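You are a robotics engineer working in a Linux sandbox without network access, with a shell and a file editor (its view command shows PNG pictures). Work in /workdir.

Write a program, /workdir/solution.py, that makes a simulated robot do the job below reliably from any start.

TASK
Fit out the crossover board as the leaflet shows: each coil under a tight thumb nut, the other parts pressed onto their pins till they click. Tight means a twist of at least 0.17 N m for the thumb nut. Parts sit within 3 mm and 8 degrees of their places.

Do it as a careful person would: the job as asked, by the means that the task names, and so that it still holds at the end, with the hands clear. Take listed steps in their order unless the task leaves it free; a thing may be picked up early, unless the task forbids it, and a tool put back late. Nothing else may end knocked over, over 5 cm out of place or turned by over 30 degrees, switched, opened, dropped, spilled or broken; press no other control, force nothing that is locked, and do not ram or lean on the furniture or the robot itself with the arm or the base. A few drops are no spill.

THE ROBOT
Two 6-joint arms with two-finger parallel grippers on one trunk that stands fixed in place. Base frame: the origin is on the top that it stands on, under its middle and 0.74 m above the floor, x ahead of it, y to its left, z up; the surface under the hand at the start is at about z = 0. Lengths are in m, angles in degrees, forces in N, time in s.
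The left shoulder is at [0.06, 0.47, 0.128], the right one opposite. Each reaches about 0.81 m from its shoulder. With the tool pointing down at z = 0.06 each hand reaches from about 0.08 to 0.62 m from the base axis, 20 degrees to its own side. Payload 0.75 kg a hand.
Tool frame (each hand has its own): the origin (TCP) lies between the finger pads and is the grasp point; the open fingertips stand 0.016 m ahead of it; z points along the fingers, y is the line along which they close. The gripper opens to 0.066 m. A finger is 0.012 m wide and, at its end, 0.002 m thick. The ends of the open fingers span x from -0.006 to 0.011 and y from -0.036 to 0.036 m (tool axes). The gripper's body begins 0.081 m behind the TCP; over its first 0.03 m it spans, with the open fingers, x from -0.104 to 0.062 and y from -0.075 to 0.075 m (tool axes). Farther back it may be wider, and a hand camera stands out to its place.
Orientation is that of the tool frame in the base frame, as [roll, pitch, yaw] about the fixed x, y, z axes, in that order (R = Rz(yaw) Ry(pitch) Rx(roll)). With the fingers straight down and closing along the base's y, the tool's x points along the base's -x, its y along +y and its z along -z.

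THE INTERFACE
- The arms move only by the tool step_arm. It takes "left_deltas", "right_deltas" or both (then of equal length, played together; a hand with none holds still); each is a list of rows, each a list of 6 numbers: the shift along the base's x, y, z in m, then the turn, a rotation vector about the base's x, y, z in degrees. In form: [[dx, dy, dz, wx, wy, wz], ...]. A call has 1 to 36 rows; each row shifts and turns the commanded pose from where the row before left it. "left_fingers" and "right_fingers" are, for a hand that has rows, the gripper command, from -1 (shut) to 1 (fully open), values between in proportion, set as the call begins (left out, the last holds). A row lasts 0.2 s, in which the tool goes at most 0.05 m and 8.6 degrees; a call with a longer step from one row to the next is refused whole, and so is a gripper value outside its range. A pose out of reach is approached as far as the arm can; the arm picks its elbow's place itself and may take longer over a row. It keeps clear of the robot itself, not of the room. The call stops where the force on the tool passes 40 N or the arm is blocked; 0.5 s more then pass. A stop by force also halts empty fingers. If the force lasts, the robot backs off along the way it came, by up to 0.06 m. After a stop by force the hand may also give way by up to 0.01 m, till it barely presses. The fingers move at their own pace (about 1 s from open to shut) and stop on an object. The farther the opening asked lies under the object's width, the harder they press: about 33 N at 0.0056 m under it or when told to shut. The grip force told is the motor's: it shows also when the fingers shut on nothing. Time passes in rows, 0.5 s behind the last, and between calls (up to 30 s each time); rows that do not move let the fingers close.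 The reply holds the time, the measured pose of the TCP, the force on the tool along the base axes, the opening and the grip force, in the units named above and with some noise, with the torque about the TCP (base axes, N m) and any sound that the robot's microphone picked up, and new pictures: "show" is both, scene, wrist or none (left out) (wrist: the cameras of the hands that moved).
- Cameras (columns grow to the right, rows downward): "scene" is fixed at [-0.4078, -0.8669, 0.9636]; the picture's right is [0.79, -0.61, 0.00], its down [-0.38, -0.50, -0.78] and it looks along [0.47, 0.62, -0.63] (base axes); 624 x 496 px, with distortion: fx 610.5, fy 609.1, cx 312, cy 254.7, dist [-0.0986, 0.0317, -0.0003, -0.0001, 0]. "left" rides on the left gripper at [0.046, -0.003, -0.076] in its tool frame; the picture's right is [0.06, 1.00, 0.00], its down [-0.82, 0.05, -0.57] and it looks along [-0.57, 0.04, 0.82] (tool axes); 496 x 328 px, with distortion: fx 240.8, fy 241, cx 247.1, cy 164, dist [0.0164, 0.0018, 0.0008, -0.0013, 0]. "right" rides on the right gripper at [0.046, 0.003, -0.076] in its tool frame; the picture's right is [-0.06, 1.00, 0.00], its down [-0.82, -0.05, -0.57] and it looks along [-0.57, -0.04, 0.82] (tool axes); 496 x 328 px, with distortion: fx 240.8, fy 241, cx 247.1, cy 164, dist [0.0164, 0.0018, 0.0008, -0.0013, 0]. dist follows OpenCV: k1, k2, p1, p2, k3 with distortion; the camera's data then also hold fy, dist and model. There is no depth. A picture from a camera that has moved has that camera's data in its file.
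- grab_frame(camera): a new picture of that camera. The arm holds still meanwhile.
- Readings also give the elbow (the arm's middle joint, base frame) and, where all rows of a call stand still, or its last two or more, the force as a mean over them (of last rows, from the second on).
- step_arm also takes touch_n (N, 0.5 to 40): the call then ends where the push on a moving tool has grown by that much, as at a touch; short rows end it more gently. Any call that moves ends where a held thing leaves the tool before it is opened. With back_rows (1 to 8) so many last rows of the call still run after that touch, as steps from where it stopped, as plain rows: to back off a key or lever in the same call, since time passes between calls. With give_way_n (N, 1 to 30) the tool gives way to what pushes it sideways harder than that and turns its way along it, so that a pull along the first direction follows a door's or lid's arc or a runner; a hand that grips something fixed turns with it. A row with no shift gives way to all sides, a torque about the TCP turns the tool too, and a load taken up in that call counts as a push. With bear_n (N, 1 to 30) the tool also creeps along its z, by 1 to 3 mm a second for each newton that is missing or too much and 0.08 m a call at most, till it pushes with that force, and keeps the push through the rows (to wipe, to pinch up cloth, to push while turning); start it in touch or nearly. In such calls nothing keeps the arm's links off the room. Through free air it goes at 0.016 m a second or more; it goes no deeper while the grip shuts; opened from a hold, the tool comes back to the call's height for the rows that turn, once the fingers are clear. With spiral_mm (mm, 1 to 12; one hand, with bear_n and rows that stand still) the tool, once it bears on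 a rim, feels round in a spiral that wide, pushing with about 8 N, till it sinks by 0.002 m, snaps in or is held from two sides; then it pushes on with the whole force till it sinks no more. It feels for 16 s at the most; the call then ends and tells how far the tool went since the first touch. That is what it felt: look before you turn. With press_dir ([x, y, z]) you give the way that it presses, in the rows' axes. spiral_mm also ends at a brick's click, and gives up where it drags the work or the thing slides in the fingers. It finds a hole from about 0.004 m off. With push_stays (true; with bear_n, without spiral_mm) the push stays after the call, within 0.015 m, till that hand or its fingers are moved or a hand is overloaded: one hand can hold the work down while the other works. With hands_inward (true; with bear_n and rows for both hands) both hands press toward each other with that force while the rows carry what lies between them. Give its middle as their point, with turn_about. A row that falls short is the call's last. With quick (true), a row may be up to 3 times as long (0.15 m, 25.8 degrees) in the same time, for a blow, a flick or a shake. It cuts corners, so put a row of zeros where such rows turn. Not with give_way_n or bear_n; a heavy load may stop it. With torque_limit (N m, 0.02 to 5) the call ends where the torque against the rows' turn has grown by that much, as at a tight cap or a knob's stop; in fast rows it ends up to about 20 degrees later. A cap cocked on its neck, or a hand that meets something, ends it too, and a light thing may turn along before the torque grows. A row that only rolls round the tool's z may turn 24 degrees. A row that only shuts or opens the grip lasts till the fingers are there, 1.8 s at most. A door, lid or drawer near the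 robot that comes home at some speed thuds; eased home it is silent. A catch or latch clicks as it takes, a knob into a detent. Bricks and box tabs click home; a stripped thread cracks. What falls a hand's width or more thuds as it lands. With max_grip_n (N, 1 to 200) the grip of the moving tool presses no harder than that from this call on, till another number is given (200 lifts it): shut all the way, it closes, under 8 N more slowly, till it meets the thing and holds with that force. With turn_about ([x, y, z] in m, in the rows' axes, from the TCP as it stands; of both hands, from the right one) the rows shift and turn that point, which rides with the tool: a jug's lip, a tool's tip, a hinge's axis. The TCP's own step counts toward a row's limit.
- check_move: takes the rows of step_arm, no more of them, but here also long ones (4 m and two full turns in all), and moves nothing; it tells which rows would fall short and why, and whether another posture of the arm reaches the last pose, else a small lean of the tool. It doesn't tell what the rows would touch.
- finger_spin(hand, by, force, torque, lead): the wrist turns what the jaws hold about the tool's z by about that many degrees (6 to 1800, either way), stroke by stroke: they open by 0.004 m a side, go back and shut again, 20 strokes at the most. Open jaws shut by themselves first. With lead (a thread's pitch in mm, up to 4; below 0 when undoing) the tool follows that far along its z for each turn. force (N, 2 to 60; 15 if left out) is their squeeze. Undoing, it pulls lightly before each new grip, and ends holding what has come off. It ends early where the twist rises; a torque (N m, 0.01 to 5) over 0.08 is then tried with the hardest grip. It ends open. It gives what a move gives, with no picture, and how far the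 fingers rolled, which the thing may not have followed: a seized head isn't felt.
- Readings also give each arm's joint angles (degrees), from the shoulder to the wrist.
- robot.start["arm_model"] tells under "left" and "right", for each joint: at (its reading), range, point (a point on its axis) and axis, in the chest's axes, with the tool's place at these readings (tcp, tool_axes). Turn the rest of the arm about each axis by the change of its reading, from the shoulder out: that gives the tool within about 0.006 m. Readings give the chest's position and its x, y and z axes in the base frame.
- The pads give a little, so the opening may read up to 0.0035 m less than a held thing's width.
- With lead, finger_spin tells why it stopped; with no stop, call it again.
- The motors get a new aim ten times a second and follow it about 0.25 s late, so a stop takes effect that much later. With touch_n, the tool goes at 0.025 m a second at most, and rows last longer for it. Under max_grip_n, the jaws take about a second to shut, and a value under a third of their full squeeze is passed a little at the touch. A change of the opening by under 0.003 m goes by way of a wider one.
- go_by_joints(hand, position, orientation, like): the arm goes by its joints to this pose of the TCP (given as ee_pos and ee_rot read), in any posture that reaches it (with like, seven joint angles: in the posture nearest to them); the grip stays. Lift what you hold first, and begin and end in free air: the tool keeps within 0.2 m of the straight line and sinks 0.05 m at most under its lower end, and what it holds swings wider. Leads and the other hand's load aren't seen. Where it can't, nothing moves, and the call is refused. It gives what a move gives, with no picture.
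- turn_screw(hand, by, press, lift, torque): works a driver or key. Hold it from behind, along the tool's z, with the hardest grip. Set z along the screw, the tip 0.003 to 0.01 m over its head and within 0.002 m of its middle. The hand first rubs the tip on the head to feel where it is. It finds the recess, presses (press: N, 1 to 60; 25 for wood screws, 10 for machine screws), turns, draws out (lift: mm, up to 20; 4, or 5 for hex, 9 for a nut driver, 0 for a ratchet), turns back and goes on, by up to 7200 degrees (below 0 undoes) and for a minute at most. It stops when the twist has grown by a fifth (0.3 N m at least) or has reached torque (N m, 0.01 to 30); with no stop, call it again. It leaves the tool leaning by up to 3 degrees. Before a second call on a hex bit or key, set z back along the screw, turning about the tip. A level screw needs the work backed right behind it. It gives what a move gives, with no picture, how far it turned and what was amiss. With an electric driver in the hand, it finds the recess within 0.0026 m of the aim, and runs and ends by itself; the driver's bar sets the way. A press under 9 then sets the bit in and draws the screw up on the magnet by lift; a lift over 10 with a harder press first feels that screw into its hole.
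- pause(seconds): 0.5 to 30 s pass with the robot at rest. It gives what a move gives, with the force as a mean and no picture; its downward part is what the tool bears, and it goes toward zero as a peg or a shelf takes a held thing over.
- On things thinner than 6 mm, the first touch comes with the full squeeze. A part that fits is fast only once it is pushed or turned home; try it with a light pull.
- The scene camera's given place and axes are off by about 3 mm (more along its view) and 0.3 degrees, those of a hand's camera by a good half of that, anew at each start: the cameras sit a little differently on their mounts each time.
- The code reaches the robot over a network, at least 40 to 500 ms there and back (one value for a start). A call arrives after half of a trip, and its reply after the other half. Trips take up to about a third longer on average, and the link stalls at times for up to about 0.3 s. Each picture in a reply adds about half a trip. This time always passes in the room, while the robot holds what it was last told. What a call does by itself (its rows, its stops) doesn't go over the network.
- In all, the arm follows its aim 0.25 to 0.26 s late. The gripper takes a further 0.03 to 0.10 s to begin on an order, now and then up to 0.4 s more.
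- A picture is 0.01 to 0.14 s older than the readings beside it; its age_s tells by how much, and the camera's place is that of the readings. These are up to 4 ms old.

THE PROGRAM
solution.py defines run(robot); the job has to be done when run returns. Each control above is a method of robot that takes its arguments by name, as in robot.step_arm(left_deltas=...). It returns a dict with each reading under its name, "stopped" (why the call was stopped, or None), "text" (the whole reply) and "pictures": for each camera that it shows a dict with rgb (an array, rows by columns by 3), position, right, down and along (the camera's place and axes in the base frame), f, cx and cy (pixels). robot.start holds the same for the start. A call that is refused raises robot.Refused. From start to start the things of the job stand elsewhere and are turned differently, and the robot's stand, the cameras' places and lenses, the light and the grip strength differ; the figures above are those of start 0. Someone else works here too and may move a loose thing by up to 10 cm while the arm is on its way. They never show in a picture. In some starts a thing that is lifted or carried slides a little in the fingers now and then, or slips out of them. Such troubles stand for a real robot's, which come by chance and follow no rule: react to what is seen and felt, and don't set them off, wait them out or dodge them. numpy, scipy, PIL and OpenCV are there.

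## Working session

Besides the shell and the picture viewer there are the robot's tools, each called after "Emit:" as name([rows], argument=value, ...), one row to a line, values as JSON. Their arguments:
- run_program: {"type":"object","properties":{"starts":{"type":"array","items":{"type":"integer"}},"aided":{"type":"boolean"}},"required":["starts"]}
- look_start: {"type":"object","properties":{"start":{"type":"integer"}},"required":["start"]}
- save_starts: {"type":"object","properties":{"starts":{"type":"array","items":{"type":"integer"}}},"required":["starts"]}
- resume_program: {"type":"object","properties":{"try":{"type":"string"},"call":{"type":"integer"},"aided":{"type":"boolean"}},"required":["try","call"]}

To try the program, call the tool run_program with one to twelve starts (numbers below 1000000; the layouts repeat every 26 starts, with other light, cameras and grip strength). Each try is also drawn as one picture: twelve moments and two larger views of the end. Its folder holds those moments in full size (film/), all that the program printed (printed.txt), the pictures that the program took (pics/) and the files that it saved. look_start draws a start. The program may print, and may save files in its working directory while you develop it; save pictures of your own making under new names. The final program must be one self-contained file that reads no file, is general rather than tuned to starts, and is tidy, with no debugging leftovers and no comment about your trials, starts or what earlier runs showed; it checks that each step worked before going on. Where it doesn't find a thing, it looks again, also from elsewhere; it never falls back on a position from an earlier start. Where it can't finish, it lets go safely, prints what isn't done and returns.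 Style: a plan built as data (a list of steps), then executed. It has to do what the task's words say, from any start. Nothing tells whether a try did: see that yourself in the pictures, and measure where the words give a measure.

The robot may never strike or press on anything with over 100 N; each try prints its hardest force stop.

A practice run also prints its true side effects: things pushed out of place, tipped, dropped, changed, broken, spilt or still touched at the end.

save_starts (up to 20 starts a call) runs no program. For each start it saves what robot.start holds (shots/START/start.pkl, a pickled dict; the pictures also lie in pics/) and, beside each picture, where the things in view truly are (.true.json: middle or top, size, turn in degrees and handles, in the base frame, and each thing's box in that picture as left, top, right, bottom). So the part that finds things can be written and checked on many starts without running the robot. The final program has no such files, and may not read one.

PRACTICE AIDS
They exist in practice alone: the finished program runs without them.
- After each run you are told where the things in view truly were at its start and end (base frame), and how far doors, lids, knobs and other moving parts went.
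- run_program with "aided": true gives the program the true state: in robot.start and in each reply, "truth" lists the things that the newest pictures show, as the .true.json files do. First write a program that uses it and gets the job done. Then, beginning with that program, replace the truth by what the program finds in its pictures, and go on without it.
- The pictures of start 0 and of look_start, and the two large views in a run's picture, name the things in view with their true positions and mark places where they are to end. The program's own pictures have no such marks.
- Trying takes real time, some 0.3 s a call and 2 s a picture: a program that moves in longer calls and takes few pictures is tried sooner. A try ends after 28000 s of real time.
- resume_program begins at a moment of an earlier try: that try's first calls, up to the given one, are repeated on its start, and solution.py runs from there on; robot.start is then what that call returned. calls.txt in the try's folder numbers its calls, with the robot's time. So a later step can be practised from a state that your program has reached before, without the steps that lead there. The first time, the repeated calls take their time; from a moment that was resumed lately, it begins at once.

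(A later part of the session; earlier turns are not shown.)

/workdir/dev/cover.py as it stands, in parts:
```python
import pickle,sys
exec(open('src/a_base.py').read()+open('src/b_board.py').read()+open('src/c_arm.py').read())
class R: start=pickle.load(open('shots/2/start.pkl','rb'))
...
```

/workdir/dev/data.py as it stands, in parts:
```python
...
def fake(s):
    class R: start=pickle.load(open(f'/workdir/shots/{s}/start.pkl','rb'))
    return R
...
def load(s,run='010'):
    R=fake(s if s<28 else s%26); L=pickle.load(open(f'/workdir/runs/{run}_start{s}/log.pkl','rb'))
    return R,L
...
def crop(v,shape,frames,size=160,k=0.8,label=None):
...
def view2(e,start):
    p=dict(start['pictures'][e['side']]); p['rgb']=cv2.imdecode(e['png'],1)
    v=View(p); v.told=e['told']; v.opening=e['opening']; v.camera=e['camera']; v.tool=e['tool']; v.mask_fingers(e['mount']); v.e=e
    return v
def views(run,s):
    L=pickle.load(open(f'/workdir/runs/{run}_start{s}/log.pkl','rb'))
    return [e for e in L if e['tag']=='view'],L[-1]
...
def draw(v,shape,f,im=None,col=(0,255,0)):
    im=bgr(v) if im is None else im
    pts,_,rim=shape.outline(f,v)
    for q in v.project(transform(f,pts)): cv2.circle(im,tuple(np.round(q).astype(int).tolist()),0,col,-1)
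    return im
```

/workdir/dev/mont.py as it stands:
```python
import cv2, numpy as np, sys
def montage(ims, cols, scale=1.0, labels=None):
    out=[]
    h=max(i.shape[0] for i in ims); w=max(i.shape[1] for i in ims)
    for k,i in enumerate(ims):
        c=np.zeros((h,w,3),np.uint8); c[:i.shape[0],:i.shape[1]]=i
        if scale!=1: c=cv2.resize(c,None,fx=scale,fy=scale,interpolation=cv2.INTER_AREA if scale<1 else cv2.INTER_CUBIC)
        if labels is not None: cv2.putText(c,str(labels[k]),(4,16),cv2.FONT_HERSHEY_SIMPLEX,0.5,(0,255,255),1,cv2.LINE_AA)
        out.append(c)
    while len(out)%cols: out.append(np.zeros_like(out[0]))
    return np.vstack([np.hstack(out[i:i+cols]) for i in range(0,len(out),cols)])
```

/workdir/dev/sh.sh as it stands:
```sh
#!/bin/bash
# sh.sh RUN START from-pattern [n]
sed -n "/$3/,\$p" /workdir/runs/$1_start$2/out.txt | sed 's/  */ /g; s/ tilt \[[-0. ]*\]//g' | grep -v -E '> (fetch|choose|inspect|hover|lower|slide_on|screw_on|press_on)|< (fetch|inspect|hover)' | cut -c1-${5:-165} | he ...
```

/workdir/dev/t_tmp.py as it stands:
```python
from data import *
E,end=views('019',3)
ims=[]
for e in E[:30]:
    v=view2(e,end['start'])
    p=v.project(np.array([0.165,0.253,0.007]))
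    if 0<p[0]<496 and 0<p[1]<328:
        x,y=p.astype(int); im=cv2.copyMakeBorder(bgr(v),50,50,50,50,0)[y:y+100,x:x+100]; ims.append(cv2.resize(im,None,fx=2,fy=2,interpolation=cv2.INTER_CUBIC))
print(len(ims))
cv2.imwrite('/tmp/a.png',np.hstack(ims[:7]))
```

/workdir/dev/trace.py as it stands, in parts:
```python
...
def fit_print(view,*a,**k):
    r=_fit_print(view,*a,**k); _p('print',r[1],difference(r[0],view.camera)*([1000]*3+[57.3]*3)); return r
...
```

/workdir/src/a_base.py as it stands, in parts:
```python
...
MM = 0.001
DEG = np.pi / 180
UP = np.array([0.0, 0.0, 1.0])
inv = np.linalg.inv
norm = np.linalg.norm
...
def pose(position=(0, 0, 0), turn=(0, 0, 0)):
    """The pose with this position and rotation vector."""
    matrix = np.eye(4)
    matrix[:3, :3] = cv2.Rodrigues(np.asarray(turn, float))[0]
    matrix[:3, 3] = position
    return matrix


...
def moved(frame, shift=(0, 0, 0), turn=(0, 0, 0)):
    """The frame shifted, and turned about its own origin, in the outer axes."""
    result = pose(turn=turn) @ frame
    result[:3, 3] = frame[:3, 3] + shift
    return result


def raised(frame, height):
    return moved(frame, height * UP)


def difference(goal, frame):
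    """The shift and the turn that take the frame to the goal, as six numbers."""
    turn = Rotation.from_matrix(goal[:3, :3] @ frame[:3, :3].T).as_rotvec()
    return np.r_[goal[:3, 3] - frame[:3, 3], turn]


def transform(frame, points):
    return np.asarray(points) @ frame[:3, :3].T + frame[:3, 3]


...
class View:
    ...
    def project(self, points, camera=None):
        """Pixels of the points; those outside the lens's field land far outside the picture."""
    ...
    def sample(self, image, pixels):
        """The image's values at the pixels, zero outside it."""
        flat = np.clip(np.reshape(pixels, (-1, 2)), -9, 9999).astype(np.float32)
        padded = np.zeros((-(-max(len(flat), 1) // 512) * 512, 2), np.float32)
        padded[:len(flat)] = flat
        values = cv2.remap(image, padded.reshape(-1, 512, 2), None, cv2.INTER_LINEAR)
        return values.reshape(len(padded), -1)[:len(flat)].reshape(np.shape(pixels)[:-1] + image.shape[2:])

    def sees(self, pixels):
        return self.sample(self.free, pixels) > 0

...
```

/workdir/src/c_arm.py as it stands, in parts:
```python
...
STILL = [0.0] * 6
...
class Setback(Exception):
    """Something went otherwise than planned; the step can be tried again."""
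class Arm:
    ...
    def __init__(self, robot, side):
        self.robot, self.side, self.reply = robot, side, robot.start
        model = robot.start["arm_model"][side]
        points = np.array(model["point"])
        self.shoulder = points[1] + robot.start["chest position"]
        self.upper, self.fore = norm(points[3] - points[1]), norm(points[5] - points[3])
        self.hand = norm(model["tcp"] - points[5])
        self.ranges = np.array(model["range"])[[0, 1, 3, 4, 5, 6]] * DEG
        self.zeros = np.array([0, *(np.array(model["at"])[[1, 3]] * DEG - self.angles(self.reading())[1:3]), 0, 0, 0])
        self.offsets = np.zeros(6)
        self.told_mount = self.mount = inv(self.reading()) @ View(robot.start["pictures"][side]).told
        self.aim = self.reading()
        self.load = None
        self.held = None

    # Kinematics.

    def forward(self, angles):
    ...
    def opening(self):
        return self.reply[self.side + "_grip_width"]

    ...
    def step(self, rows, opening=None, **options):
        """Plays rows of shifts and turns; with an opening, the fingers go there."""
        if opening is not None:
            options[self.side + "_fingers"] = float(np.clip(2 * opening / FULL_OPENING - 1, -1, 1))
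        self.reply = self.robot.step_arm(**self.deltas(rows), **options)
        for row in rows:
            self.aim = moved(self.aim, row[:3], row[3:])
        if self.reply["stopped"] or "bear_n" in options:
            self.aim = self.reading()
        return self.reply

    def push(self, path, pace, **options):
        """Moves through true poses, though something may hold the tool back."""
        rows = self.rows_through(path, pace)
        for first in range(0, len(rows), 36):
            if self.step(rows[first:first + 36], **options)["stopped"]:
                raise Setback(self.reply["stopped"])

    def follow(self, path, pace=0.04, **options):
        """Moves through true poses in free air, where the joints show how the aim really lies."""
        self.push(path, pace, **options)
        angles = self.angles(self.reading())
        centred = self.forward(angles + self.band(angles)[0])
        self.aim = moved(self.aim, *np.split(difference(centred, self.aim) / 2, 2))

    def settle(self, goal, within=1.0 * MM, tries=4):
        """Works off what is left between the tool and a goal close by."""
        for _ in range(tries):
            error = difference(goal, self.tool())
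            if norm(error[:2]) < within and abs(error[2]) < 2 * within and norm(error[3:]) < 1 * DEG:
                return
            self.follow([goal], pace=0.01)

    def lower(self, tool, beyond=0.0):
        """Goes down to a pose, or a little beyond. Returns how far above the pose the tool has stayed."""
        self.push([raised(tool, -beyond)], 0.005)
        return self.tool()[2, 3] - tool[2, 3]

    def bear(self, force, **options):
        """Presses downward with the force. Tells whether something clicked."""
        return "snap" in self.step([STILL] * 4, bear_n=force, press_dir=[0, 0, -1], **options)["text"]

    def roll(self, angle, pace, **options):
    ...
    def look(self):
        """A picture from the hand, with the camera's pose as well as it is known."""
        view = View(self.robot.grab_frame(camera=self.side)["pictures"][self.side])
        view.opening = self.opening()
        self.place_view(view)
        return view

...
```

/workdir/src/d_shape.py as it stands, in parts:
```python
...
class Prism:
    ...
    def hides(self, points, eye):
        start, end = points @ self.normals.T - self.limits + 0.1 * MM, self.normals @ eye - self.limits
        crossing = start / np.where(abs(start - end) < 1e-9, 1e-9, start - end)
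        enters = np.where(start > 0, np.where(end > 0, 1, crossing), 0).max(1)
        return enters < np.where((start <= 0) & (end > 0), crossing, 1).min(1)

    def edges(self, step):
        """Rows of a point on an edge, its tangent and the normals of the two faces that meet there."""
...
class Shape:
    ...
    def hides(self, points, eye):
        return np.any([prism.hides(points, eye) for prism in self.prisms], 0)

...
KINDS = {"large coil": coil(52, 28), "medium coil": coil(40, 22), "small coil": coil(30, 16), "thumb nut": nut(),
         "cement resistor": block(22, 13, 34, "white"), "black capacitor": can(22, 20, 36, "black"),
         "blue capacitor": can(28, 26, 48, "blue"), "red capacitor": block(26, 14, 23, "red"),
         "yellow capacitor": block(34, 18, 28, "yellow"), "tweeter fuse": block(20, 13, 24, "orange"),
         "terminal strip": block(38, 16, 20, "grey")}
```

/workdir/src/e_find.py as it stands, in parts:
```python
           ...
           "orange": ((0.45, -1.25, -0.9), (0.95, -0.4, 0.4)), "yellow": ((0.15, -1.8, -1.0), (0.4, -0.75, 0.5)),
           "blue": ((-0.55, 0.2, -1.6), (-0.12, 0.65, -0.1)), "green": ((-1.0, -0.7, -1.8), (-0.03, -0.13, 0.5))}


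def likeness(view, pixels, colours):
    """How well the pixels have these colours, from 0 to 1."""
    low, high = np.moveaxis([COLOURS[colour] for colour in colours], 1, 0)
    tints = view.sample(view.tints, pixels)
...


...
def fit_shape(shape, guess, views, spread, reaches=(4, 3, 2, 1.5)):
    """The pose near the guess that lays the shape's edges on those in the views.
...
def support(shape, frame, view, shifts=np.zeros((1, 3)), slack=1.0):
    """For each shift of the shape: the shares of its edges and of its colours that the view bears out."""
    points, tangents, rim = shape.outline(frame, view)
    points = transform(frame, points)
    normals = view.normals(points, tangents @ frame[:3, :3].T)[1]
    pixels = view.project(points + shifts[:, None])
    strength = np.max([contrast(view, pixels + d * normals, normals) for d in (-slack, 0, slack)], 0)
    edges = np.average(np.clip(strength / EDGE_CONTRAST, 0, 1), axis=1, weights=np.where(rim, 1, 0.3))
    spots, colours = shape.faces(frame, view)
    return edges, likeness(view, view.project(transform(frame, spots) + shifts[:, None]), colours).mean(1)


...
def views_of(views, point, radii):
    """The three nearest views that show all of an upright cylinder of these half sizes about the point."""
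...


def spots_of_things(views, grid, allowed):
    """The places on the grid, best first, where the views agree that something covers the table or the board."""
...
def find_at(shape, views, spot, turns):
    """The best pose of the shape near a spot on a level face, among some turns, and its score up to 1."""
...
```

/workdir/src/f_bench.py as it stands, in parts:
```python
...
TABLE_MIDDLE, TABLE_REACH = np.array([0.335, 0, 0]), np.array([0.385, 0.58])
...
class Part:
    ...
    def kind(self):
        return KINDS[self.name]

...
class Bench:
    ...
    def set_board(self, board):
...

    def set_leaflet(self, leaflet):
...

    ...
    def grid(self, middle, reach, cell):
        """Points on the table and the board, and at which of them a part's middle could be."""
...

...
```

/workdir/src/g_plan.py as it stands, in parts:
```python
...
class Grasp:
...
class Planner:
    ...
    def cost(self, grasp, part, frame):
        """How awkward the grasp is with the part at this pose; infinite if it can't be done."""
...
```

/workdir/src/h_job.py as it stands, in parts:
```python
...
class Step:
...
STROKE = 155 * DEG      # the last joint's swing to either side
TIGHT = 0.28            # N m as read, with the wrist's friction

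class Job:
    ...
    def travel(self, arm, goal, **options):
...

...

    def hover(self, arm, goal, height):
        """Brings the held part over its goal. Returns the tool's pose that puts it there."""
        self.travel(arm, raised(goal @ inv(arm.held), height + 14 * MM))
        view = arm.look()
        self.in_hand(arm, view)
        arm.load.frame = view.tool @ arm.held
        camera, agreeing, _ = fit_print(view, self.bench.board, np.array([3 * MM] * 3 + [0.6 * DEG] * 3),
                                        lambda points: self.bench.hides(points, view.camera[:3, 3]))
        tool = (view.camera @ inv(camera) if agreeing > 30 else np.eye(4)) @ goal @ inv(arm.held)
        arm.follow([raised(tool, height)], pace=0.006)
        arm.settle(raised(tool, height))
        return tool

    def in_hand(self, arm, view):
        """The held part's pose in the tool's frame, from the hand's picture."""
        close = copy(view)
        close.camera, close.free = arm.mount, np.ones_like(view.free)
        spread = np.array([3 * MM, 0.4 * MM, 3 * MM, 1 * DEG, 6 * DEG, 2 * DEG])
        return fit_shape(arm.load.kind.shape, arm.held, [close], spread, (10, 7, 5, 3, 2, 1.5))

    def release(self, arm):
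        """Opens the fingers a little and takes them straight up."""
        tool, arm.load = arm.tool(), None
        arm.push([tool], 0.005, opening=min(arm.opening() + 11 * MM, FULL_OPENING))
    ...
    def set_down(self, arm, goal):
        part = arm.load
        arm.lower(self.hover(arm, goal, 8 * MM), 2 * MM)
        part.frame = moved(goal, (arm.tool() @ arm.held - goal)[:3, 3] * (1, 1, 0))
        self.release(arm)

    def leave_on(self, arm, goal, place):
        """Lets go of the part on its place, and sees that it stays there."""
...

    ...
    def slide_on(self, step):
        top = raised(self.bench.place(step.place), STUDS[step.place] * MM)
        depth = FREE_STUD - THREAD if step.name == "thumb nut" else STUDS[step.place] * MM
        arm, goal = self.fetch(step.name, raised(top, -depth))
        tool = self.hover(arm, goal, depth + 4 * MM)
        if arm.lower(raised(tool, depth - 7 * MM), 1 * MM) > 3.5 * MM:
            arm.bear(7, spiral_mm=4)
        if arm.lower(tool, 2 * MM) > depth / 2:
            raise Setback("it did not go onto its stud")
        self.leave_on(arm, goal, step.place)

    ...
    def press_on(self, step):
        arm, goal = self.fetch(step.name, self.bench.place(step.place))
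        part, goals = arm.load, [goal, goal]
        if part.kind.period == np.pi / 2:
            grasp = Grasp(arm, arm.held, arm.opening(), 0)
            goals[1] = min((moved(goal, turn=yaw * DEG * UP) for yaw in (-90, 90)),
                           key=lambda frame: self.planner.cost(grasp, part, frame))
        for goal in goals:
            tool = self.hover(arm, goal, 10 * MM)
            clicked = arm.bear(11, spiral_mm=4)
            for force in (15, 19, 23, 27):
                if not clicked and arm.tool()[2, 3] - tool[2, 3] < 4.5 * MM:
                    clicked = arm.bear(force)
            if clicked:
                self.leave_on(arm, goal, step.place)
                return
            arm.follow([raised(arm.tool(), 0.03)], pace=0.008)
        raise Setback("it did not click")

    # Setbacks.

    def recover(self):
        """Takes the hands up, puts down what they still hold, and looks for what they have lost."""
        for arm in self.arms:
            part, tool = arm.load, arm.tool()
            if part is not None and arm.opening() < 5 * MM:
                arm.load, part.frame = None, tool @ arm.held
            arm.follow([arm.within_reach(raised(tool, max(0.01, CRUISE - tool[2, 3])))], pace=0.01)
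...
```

View /workdir/runs/019_start3/film.png

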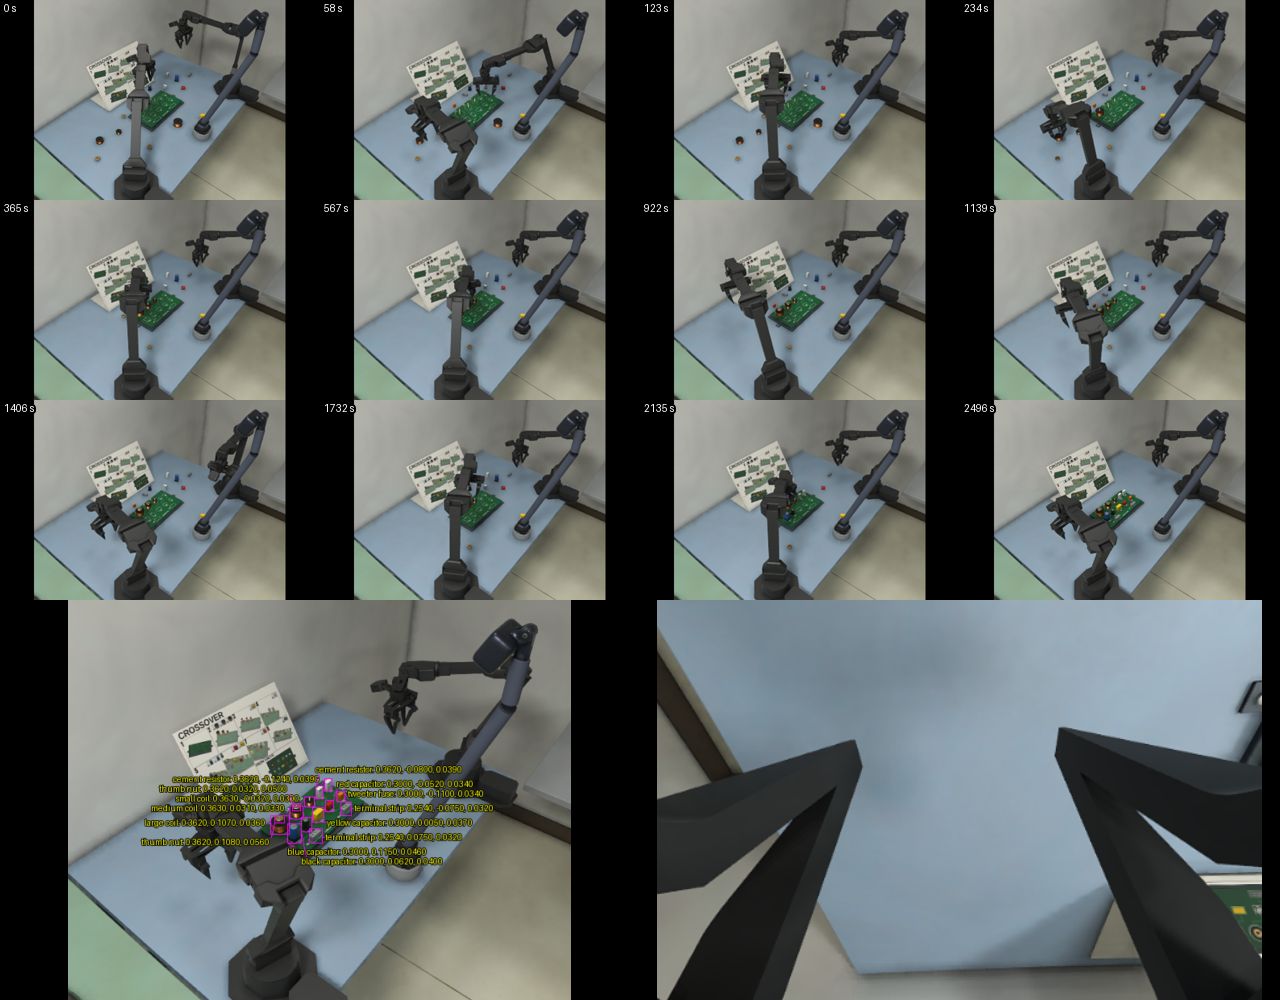

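```bash
cd /workdir/dev; export OMP_NUM_THREADS=1; cat >> t_tmp.py <<'E'
V=[view2(e,end['start']) for e in E[8:30]]
job=Job(fake(3)); b=job.bench; b.set_board(end['B']); b.set_leaflet(end['leaflet'])
g,al=b.grid(TABLE_MIDDLE,TABLE_REACH,4*MM)
spots=spots_of_things(V,g,al); P=np.array([0.158,0.253,0])
print(len(spots),[(i,s*1000) for i,s in enumerate(spots) if norm(s-P)<0.04])
sh=KINDS['thumb nut'].shape
print(find_at(sh,V,P,[pose()]))
for v in views_of(V,P+0.006*UP,sh.size/2):
    print(v.camera[:3,3], v.project(P), v.sample(v.tints,v.project(P+np.array([[0.008,0,0.012],[-0.008,0,0.012],[0,0.008,0.012],[0.03,0,0]]))))
E
python3 t_tmp.py
```

```text
9
20 [(6, array([159., 252.,   0.]))]
(0.0, None)
[0.15 0.29 0.3 ] [232.45 120.87] [[ 0.13 -0.24  0.24]
 [ 0.13 -0.3   0.23]
 [ 0.15 -0.35  0.17]
 [-0.01  0.   -0.09]]
[0.08 0.27 0.31] [303.25 114.93] [[ 0.11 -0.25  0.3 ]
 [ 0.11 -0.11  0.35]
 [ 0.13 -0.25  0.26]
 [-0.    0.    0.02]]
[0.   0.28 0.3 ] [372.07  81.78] [[ 0.28 -0.47 -0.15]
 [ 0.29 -0.5  -0.08]
 [ 0.26 -0.44 -0.17]
 [-0.01  0.01 -0.11]]
```

View /tmp/a.png

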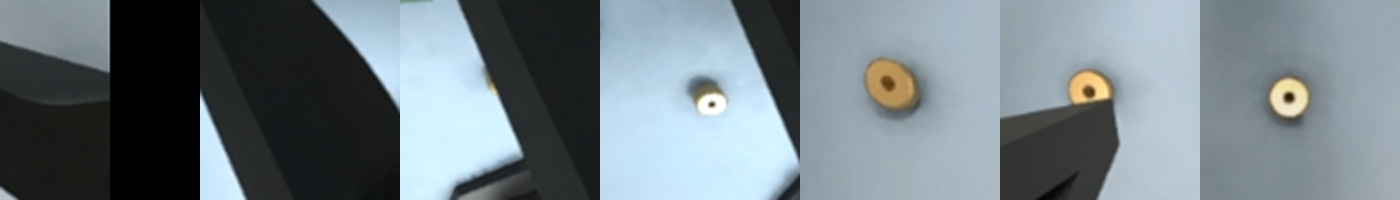

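```bash
cd /workdir/dev; export OMP_NUM_THREADS=1; cat > t_tmp.py <<'E'
from data import *
for s,fn in ((1,'/tmp/a.png'),):
    E,end=views('019',s); ims=[]; seen=set()
    for i,e in enumerate(E):
        if e['load'] and e['load'] not in seen and 'hover' in e['by']:
            seen.add(e['load'])
            v=view2(e,end['start']); im=draw(v,KINDS[e['load']].shape,e['tool']@e['held'])
            im=cv2.resize(im[70:290,138:358],None,fx=1.7,fy=1.7,interpolation=cv2.INTER_CUBIC); cv2.putText(im,f"{i} {e['load']}",(3,14),0,0.5,(0,255,255),1); ims.append(im)
    ims+=[ims[0]*0]*(12-len(ims))
    cv2.imwrite(fn,np.vstack([np.hstack(ims[i:i+4]) for i in (0,4,8)]))
E
python3 t_tmp.py
```

```text
(no output)
```

View /tmp/a.png

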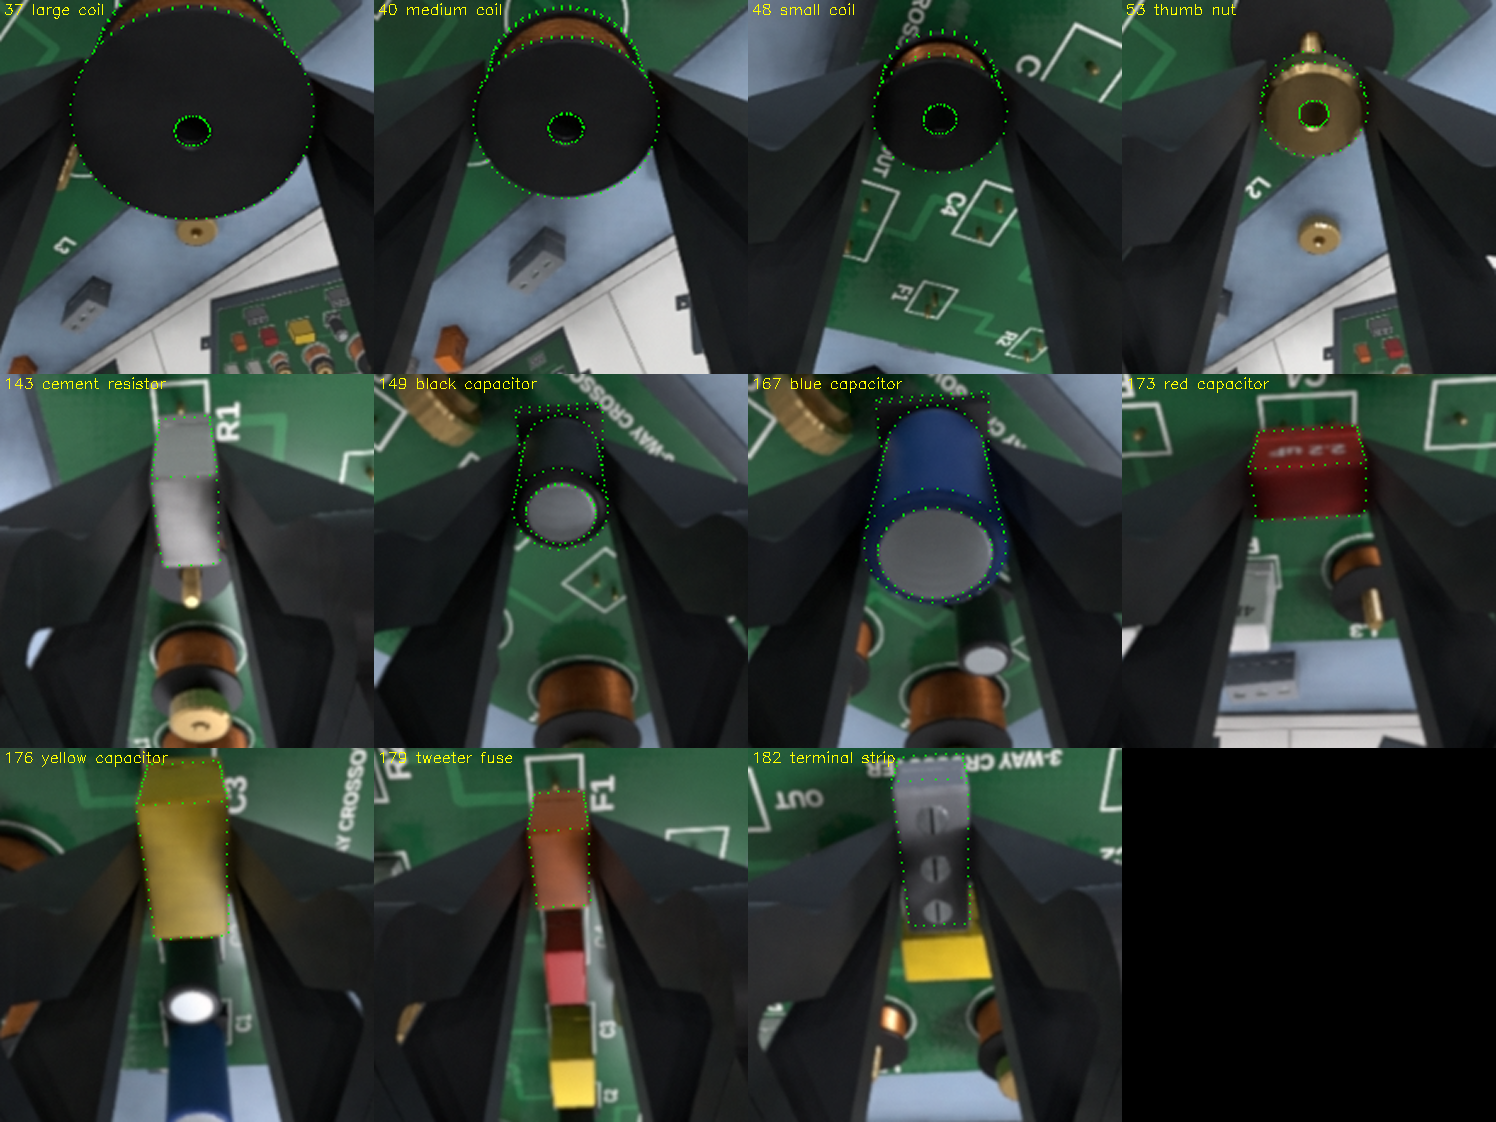

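```bash
cd /workdir/dev; export OMP_NUM_THREADS=1; cat > t_tmp.py <<'E'
from data import *
import collections
D=collections.defaultdict(list)
for s in range(8):
    E,end=views('019',s); prev=None
    for i,e in enumerate(E):
        first=prev is None or prev['load'] is None; prev=e
        if e['load'] and first:
            v=view2(e,end['start']); v.camera=e['mount']; v.free[:]=1
            f=fit_shape(KINDS[e['load']].shape,e['held'],[v],np.array([0.5*MM,0.3*MM,5*MM,0.5*DEG,1*DEG,1*DEG]),(10,7,5,3,2,1.5))
            d=difference(f,e['held']); D[e['load']].append(f"{s}:{d[2]*1000:+.1f}")
for k,v in D.items(): print(k,' '.join(v))
E
python3 t_tmp.py
```

```text
large coil 0:+2.6 1:+0.6 2:+2.2 2:+2.1 3:+0.7 4:+0.2 5:+1.3 6:+1.1 7:+2.6
medium coil 0:+3.1 1:+2.8 2:+3.4 3:+1.5 4:+3.1 5:+2.5 6:+1.8 7:+1.5
small coil 0:+1.0 0:+1.0 1:+2.3 1:+1.2 2:+2.7 2:+0.5 3:+1.1 3:+0.6 4:+0.2 5:+1.0 5:+1.2 6:+1.6 7:+1.2 7:+0.1
thumb nut 0:-1.7 0:-1.1 0:-0.6 0:-0.9 1:-0.2 1:-0.5 1:-3.2 2:+0.6 2:+0.1 2:+0.3 2:-0.5 3:-1.1 3:-0.2 4:-1.6 4:-0.6 4:-1.3 5:-0.8 5:-0.4 5:-0.4 5:-0.4 6:+0.4 6:-0.6 6:+0.3 7:-1.5 7:+0.0 7:-0.3 7:-1.9
cement resistor 0:-1.3 0:-2.0 1:-1.3 1:+0.6 2:-3.4 2:-1.3 3:-1.8 3:-1.4 4:-0.5 4:-2.4 5:-1.2 5:-3.3 5:-1.3 6:-0.9 6:-2.3 7:+0.3 7:-3.2
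black capacitor 0:+0.7 0:+1.1 1:+0.4 1:-0.2 1:-0.3 1:-0.3 1:-0.1 2:+0.5 2:+0.5 3:-0.6 3:+0.6 3:+0.9 4:-0.2 5:-0.1 6:+0.4 6:+0.6 6:+0.9 7:+0.2 7:+1.4 7:+0.7
blue capacitor 0:-0.4 0:-0.2 1:-0.5 1:-0.2 2:-0.9 2:-0.4 3:-0.1 3:-0.0 4:-0.2 4:+0.6 5:-1.2 6:-0.3 6:+0.3 7:+1.0 7:+0.3
red capacitor 0:+1.0 0:+1.2 1:-0.3 2:-1.0 3:-0.3 4:+0.1 5:-0.5 6:-1.5 7:-0.8 7:-1.0
yellow capacitor 0:-0.7 1:-0.5 2:-1.5 3:-1.3 4:-1.3 4:-1.7 4:-1.5 5:-1.8 6:-0.3 7:-1.4
tweeter fuse 0:-0.9 1:-1.1 2:-2.4 3:-2.1 3:-0.8 4:-1.3 5:-0.8 6:-1.6 7:-2.2
terminal strip 0:-2.4 0:-2.5 0:-0.5 1:-3.5 1:-2.2 1:-3.4 1:+0.3 2:-5.4 2:-1.9 2:+3.4 2:-1.3 3:-1.9 3:-1.2 3:-2.5 3:-1.5 4:-0.8 4:-2.1 4:-4.2 4:-3.8 4:-4.7 4:-4.2 5:-2.4 5:-2.2 5:-2.7 6:-1.3 6:+0.6 7:-4.4 7:-1.8 7:-2.8
```

```bash
cd /workdir; python3 - <<'E'
import re
for s in range(8):
    L=open(f'runs/019_start{s}/out.txt').read().split('\n'); cur=None
    for l in L:
        m=re.search(r"> tighten Step.*place='(\w+)'",l)
        if m: cur=[f'{s} {m.group(1)}']; n=0; pt=False; t0=float(l.split()[0])
        if cur is None: continue
        if 'torque_limit' in l: n+=1; z=re.search(r"\} +\[(.*?)\]",l).group(1).split(); h=re.search(r' h(\S+)',l).group(1)
        if '> pull_tight' in l: pt=True; cur.append(f'| n{n} z{z[2]} h{h}:')
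        elif '< pull_tight' in l: pt=False; cur.append(l.split()[-1])
        elif pt and 'Tz' in l: cur.append(re.search(r'Tz (\S+)',l).group(1).replace('0.','.'))
        if '> release' in l or '! tighten' in l:
            if len(cur)>1: print(' '.join(cur),'%.0fs'%(float(l.split()[0])-t0))
            cur=None
E
grep -h "find_at" runs/019_start*/out.txt | awk '{print $3}' | sort -n | awk '{printf "%s ",$1} NR==40{exit}'; echo; grep -h "find_at" runs/019_start*/out.txt | wc -l;  grep -h " print " runs/019_start*/out.txt | awk '{print $3}' | sort -n | awk '{printf "%s ",$1} NR==40{exit}'; dev/sh.sh 019 2 "> tighten" 30 150 | grep -v "settle \["
```

```text
0 L1 | n8 z70.3 h90.9: -.09 .18 .22 .25 .28 .43 True 168s
0 L2 | n8 z64.1 h-150.2: -.05 .25 .3 .4 True 180s
0 L3 | n7 z57.9 h-70.4: -.07 .2 .22 .26 .32 True 158s
1 L1 | n8 z70.2 h80.8: -.15 .31 .36 True 149s
1 L2 | n8 z62.9 h27.8: -.07 .18 .19 .29 .34 True 152s
2 L1 | n8 z69.3 h80.1: -.07 .19 .22 .32 .27 .28 .15 .15 .2 .36 .47 True 177s
2 L2 | n7 z63.9 h153.7: -.11 .22 .28 .32 True 161s
2 L3 | n9 z57.9 h123.0: -.13 .33 .33 True 176s
3 L1 | n8 z70.5 h46.8: -.12 .15 .14 .0 .14 .31 .26 .34 True 182s
3 L2 | n8 z64.2 h35.9: -.08 .33 .19 .21 .04 .03 .21 .32 .29 True 168s
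4 L1 | n8 z70.3 h85.0: -.02 .26 .34 True 150s
4 L2 | n8 z64.1 h76.6: -.09 .29 .3 True 147s
4 L3 | n8 z58.2 h129.0: -.08 .19 .21 .31 .31 True 171s
5 L1 | n8 z69.9 h76.0: -.13 .28 .31 True 148s
5 L2 | n8 z64.7 h78.7: -.1 .21 .25 .35 .36 True 173s
5 L3 | n8 z58.4 h134.0: -.13 .19 .28 .35 True 167s
6 L1 | n8 z72. h80.1: -.08 .24 .28 .23 .22 .13 .15 .2 .33 .47 True 174s
6 L2 | n8 z64.9 h73.6: -.09 .23 .3 .32 True 168s
6 L3 | n8 z59.1 h66.6: -.07 .19 .06 .16 .24 .26 .29 True 167s
7 L1 | n8 z69.1 h68.8: -.04 .2 .23 .24 .25 .21 .05 .12 .16 .18 .39 .37 True 176s
7 L2 | n8 z64.5 h69.7: -.14 .23 .16 .2 .03 .1 .18 .05 .33 .39 True 157s
7 L3 | n8 z57.6 h126.5: -.18 .24 .2 .24 .16 .17 .19 .26 .15 .36 .43 True 149s
0.45 0.51 0.75 0.81 0.82 0.82 0.82 0.82 0.82 0.83 0.83 0.83 0.84 0.84 0.84 0.84 0.84 0.85 0.85 0.85 0.86 0.86 0.86 0.87 0.87 0.87 0.87 0.87 0.87 0.87 0.87 0.88 0.88 0.88 0.89 0.89 0.89 0.89 0.89 0.90 
293
12 31 33 34 35 42 42 71 76 78 83 84 88 89 89 89 91 91 91 92 92 92 93 94 95 95 95 96 96 99 101 102 103 107 107 107 107 108 108 110  403.7 > tighten Step(action='tighten', name='thumb nut', place='L1')
 411.1 159. l 29 o36 [362.2 107.2 95.2] t [-0.2 0.2] h105.4 F 2.2 -2.9 -0.2 Tz 0.0 w35.9 0.0 
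 413.0 160. l 5 [363.8 108.4 95.2] t [0.1 0.1] h105.1 F -1.3 1.7 -2.5 Tz 0.02 w35.9 0.1 
 415.9 161. l 10 [362.2 108.6 70.5] t [-0.1 -0.1] h104.7 F 1.1 -0.3 -0.6 Tz 0.04 w35.9 0.2 
 417.2 162. l 1 o0 [362.3 108.6 70.6] t [ 0. -0.] h104.7 F 0.2 -1.1 -1.1 Tz 0.0 w23.5 25.8 
 419.1 163. l 5 [362.5 108.2 70.5] t [ 0. -0.1] h104.6 F 4.7 -5.5 5.5 Tz 0.03 w23.5 26.0 
 429.0 164. l 35 {'torque_limit': 0.12} [362.5 108.6 69.8] t [0.1 0.1] h152.0 F 3.2 -3.5 2.4 Tz 0.04 w23.4 26.6 
 430.9 165. l 5 o36 [362.7 108.6 69.9] t [ 0.2 -0. ] h152.0 F -1.0 0.3 -1.6 Tz 0.03 w36.1 0.1 
 435.1 166. l 16 [363.6 107.3 70.8] t [ 0.3 -0.3] h101.6 F 3.8 -4.7 -1.3 Tz -0.05 w36.1 0.0 
 437.0 167. l 5 [362.4 108.5 70.2] t [-0. 0.1] h104.5 F -3.5 4.9 -2.2 Tz 0.03 w36.1 0.1 
 438.3 168. l 1 o0 [361.9 108. 70.3] t [-0. 0.1] h104.4 F -1.4 2.3 -0.1 Tz -0.02 w23.4 25.8 
 440.1 169. l 5 [361.8 108.1 70.4] t [0.1 0.1] h104.3 F -0.7 0.3 1.7 Tz 0.03 w23.4 26.1 
 451.6 170. l 35 {'torque_limit': 0.12} [363.1 108.2 69.4] t [0.2 0.1] h152.4 F 4.3 -3.9 3.2 Tz 0.05 w23.3 26.2 
 453.5 171. l 5 o36 [362.5 108.4 69.5] t [0.2 0.2] h152.3 F 4.2 -6.1 0.5 Tz 0.02 w36.2 0.1 
 457.7 172. l 16 [362.5 108.2 69.8] t [-0.1 -0. ] h101.7 F 0.9 -1.0 -0.4 Tz -0.01 w36.2 0.0 
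 459.6 173. l 5 [363. 108.7 69. ] t [0.1 0. ] h104.8 F 2.1 -4.0 -1.0 Tz 0.02 w36.2 0.0 
 460.9 174. l 1 o0 [362.1 108.1 69.1] t [0.1 0. ] h104.7 F 3.4 -4.6 -0.5 Tz 0.0 w24.0 26.2 
 462.7 175. l 5 [362.1 108.1 69. ] t [ 0.1 -0.1] h104.7 F 1.5 -1.9 3.0 Tz 0.03 w24.0 26.1 
 470.6 176. l 35 {'torque_limit': 0.12} [362.4 108.6 68.4] t [0.2 0.1] h152.3 F 4.1 -5.5 2.6 Tz 0.0 w24.0 25.7 
 472.5 177. l 5 o36 [362.4 108.8 71.1] t [0.1 0. ] h152.3 F -0.4 1.3 -2.0 Tz 0.05 w35.8 0.1 
 476.5 178. l 16 [362.8 107.9 71.5] t [ 0.2 -0.3] h102.0 F 3.1 -4.4 0.0 Tz 0.04 w35.8 0.0 
 478.4 179. l 5 [362.8 108.6 70.7] t [ 0. -0.] h105.3 F -1.4 1.8 -0.5 Tz 0.0 w35.8 0.0 
 479.9 180. l 1 o0 [362.1 108.2 70.6] t [-0. 0.1] h105.2 F -1.1 1.5 0.4 Tz 0.0 w23.3 25.9 
 481.8 181. l 5 [362.1 108.2 70.5] t [ 0. -0.] h105.3 F 4.6 -5.3 3.2 Tz -0.02 w23.3 26.0 
 490.1 182. l 35 {'torque_limit': 0.12} [362.6 108.8 70. ] t [0.1 0. ] h152.5 F 1.3 -1.5 1.0 Tz 0.01 w23.3 26.3 
```

```bash
cd /workdir/dev; export OMP_NUM_THREADS=1; grep -c "'bear_n': 7" ../runs/019_start*/out.txt | tr '\n' ' '; cat > t_tmp.py <<'E'
from data import *
import collections
names=['black capacitor','blue capacitor','terminal strip','cement resistor','tweeter fuse','red capacitor','yellow capacitor']
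best=collections.defaultdict(lambda:(9,None))
for s in (2,5,6,7):
    E,end=views('019',s)
    for i,e in enumerate(E[30:]):
        v=None
        for name,f,place in e['parts']:
            if name in names and place and name!=e['load']:
                c=transform(f,KINDS[name].size[2]/2*UP); eye=transform(inv(f),e['camera'][:3,3]); d=norm(eye)
                el=np.degrees(np.arctan2(eye[2],norm(eye[:2])))
                az=int(np.round(np.arctan2(eye[1],eye[0])/(np.pi/4)))%8
                if el>62 or d>=best[name,az][0]: continue
                v=v or view2(e,end['start'])
                if v.sees(v.project(transform(f,KINDS[name].shape.edges[:,0]))).mean()>0.95: best[name,az]=(d,crop(v,KINDS[name].shape,[f][:1],size=170,k=0.7,label=f'{s} {az}') if 0 else (v,f,s))
rows=[]
for name in names:
    r=[]
    for az in range(8):
        d,x=best[name,az]
        if x is None: r.append(np.zeros((170,170,3),np.uint8)); continue
        v,f,s=x; sh=KINDS[name].shape
        c=transform(f,sh.size[2]/2*UP); depth=(c-v.camera[:3,3])@v.camera[:3,2]; half=v.lens[0,0]/depth*max(sh.size)*0.75
        p=v.project(c); z=85/half; up=v.project(c+0.01*UP)-p; a=np.degrees(np.arctan2(up[0],-up[1]))
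        M=cv2.getRotationMatrix2D(tuple(p.tolist()),a,z); M[:,2]+=85-p
        im=cv2.warpAffine(v.rgb,M,(170,170),flags=cv2.INTER_CUBIC); r.append((np.clip(im/255,0,1)**0.7*255).astype(np.uint8)[...,::-1])
    rows.append(np.hstack(r))
cv2.imwrite('/tmp/a.png',np.vstack(rows))
E
python3 t_tmp.py
```

```text
../runs/019_start0/out.txt:0 ../runs/019_start1/out.txt:0 ../runs/019_start2/out.txt:0 ../runs/019_start3/out.txt:0 ../runs/019_start4/out.txt:0 ../runs/019_start5/out.txt:0 ../runs/019_start6/out.txt:0 ../runs/019_start7/out.txt:0 
```

View /tmp/a.png

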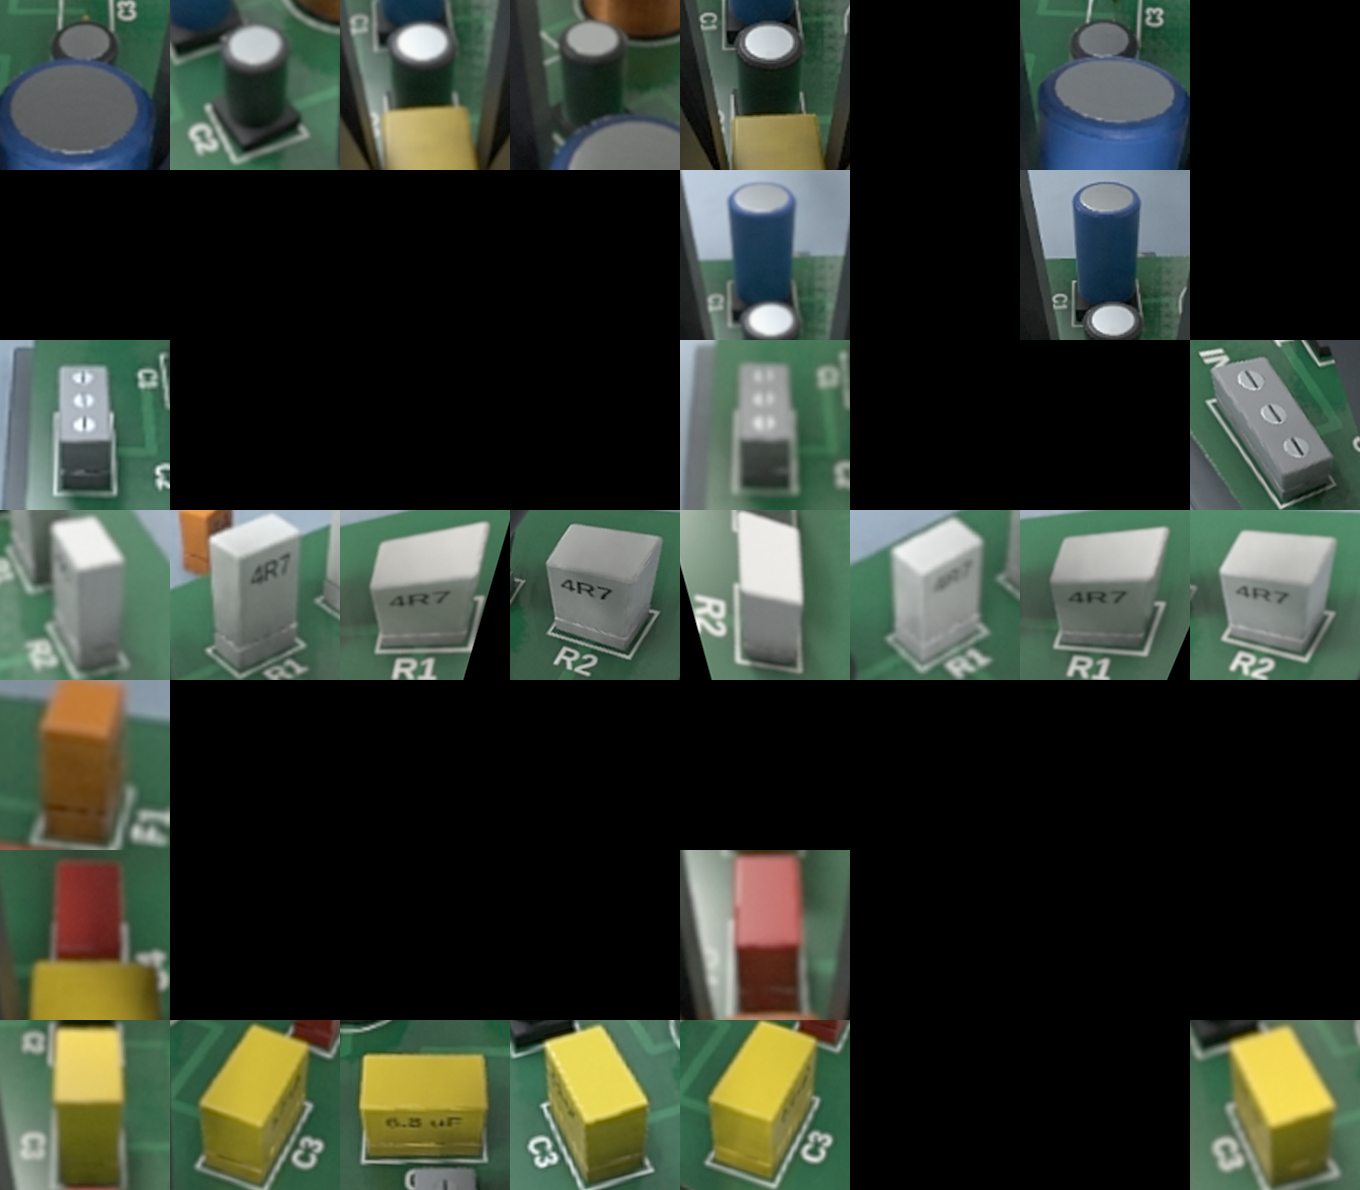

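```bash
cd /workdir; python3 - <<'E'
p='src/c_arm.py'; s=open(p).read()
s=s.replace('''        self.held = None

''','''        self.held = None
        self.clicks = 0

''',1)
s=s.replace('''        for row in rows:
            self.aim = moved(self.aim, row[:3], row[3:])
''','''        self.clicks += "snap" in self.reply["text"]
        for row in rows:
            self.aim = moved(self.aim, row[:3], row[3:])
''',1)
s=s.replace('''    def bear(self, force, **options):
        """Presses downward with the force. Tells whether something clicked."""
        return "snap" in self.step([STILL] * 4, bear_n=force, press_dir=[0, 0, -1], **options)["text"]
''','''    def bear(self, force):
        self.step([STILL] * 6, bear_n=force, press_dir=[0, 0, -1])
''')
open(p,'w').write(s)

p='src/h_job.py'; s=open(p).read()
s=s.replace('''TIGHT = 0.28 ''','''NUDGES = [(0, 0, 0)] * 2 + [(1.5 * MM * np.cos(angle), 1.5 * MM * np.sin(angle), 0) for angle in np.arange(7) * 154 * DEG]
TIGHT = 0.28 ''')
a=s.index('    def hover'); b=s.index('    def in_hand')
s=s[:a]+'''    def hover(self, arm, goal, height):
        """Brings the held part high over its goal. Returns the tool's pose that puts it there."""
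        self.travel(arm, raised(goal @ inv(arm.held), height + 24 * MM))
        view = arm.look()
        self.in_hand(arm, view)
        arm.load.frame = view.tool @ arm.held
        camera, agreeing, _ = fit_print(view, self.bench.board, np.array([3 * MM] * 3 + [0.6 * DEG] * 3),
                                        lambda points: self.bench.hides(points, view.camera[:3, 3]))
        return (view.camera @ inv(camera) if agreeing > 60 else np.eye(4)) @ goal @ inv(arm.held)

    def feel_in(self, arm, entered, nudges):
        """Lowers the held part till its pins or its stud are 6 mm in it, anew with each nudge if it meets their tips."""
        for nudge in nudges:
            tool = moved(entered, nudge)
            arm.follow([raised(tool, 10 * MM)], pace=0.006)
            arm.settle(raised(tool, 10 * MM), tries=2)
            clicks = arm.clicks
            if arm.lower(tool, 1 * MM) < 3.3 * MM or arm.clicks > clicks:
                return True
            arm.push([raised(arm.tool(), 5 * MM)], 0.005)
        return False

'''+s[b:]
s=s.replace('''        arm.lower(self.hover(arm, goal, 8 * MM), 2 * MM)
''','''        tool = self.hover(arm, goal, 0)
        arm.follow([raised(tool, 8 * MM)], pace=0.006)
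        arm.lower(tool, 2 * MM)
''')
s=s.replace('''        tool = self.hover(arm, goal, depth + 4 * MM)
        if arm.lower(raised(tool, depth - 7 * MM), 1 * MM) > 3.5 * MM:
            arm.bear(7, spiral_mm=4)
        if arm.lower(tool, 2 * MM) > depth / 2:
''','''        tool = self.hover(arm, goal, depth - 6 * MM)
        if not self.feel_in(arm, raised(tool, depth - 6 * MM), NUDGES) or arm.lower(tool, 2 * MM) > depth / 2:
''')
a=s.index('        part, goals = arm.load, [goal, goal]'); b=s.index('    # Setbacks.')
s=s[:a]+'''        part, clicks, tries = arm.load, arm.clicks, [(goal, NUDGES)]
        if part.kind.period == np.pi / 2:
            grasp = Grasp(arm, arm.held, arm.opening(), 0)
            other = min((moved(goal, turn=yaw * DEG * UP) for yaw in (-90, 90)),
                        key=lambda frame: self.planner.cost(grasp, part, frame))
            tries = [(goal, NUDGES[:2]), (other, NUDGES), (goal, NUDGES[2:])]
        for goal, nudges in tries:
            if self.feel_in(arm, self.hover(arm, goal, 0), nudges):
                for force in (8, 12, 16, 22):
                    if arm.clicks == clicks:
                        arm.bear(force)
                break
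        if arm.clicks == clicks:
            raise Setback("it did not click")
        self.leave_on(arm, goal, step.place)

'''+s[b:]
open(p,'w').write(s)

p='src/e_find.py'; s=open(p).read()
s=s.replace('''    return edges, likeness(view, view.project(transform(frame, spots) + shifts[:, None]), colours).mean(1)
''','''    pixels = view.project(transform(frame, spots) + shifts[:, None])
    glare = (view.sample(view.smooth, pixels)[..., 0] > 235) & np.isin(colours, SHINY)
    return edges, np.maximum(likeness(view, pixels, colours), 0.8 * glare).mean(1)
''')
s=s.replace('''"green": ((-1.0, -0.7, -1.8), (-0.03, -0.13, 0.5))}
''','''"green": ((-1.0, -0.7, -1.8), (-0.03, -0.13, 0.5))}
SHINY = ["brass", "metal", "white"]
''')
open(p,'w').write(s)
E
cd dev; export OMP_NUM_THREADS=1; cat > t_tmp.py <<'E'
from data import *
E,end=views('019',3)
V=[view2(e,end['start']) for e in E[8:30]]
P=np.array([0.158,0.253,0])
sh=KINDS['thumb nut'].shape
print(find_at(sh,V,P,[pose()]))
for v in views_of(V,P+0.006*UP,sh.size/2):
    print(v.sample(v.smooth,v.project(P+np.array([[0.008,0,0.012],[-0.008,0,0.012],[0,0.008,0.012],[0.03,0,0]]))))
import json
print(json.load(open('/workdir/shots/3/pics/000_left.true.json'))['things'][0])
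print([ (s,fake(s).start['left_ee_pos']) for s in range(8,20)])
E
python3 t_tmp.py
```

```text
(np.float64(0.8137559055108012), array([[ 1.  ,  0.01, -0.  ,  0.16],
       [-0.01,  1.  , -0.  ,  0.25],
       [ 0.  ,  0.  ,  1.  ,  0.  ],
       [ 0.  ,  0.  ,  0.  ,  1.  ]]))
[[236.17 224.54 184.58]
 [240.57 227.42 174.98]
 [232.75 214.6  155.96]
 [138.88 151.79 160.8 ]]
[[253.72 243.83 197.83]
 [254.64 245.88 229.68]
 [245.34 231.7  188.36]
 [159.4  172.99 182.91]]
[[193.31 156.43  99.03]
 [212.07 169.77 104.3 ]
 [185.73 153.12 100.67]
 [139.31 151.95 161.62]]
{'name': 'large coil', 'centre': [0.148, 0.021, 0.014], 'size': [0.052, 0.052, 0.028], 'yaw': 166.0, 'tilt': 0, 'foot_top_z': [0.0, 0.028]}
[(8, [0.3543, 0.2215, 0.2365]), (9, [0.287, 0.0222, 0.2348]), (10, [0.2848, 0.044, 0.2662]), (11, [0.2848, 0.0462, 0.2767]), (12, [0.3583, 0.2131, 0.2357]), (13, [0.3498, 0.042, 0.2349]), (14, [0.339, 0.0969, 0.2348]), (15, [0.3349, 0.1096, 0.2356]), (16, [0.3396, 0.0967, 0.2675]), (17, [0.3305, 0.1218, 0.236]), (18, [0.3212, 0.1459, 0.2359]), (19, [0.2791, 0.073, 0.2717])]
```

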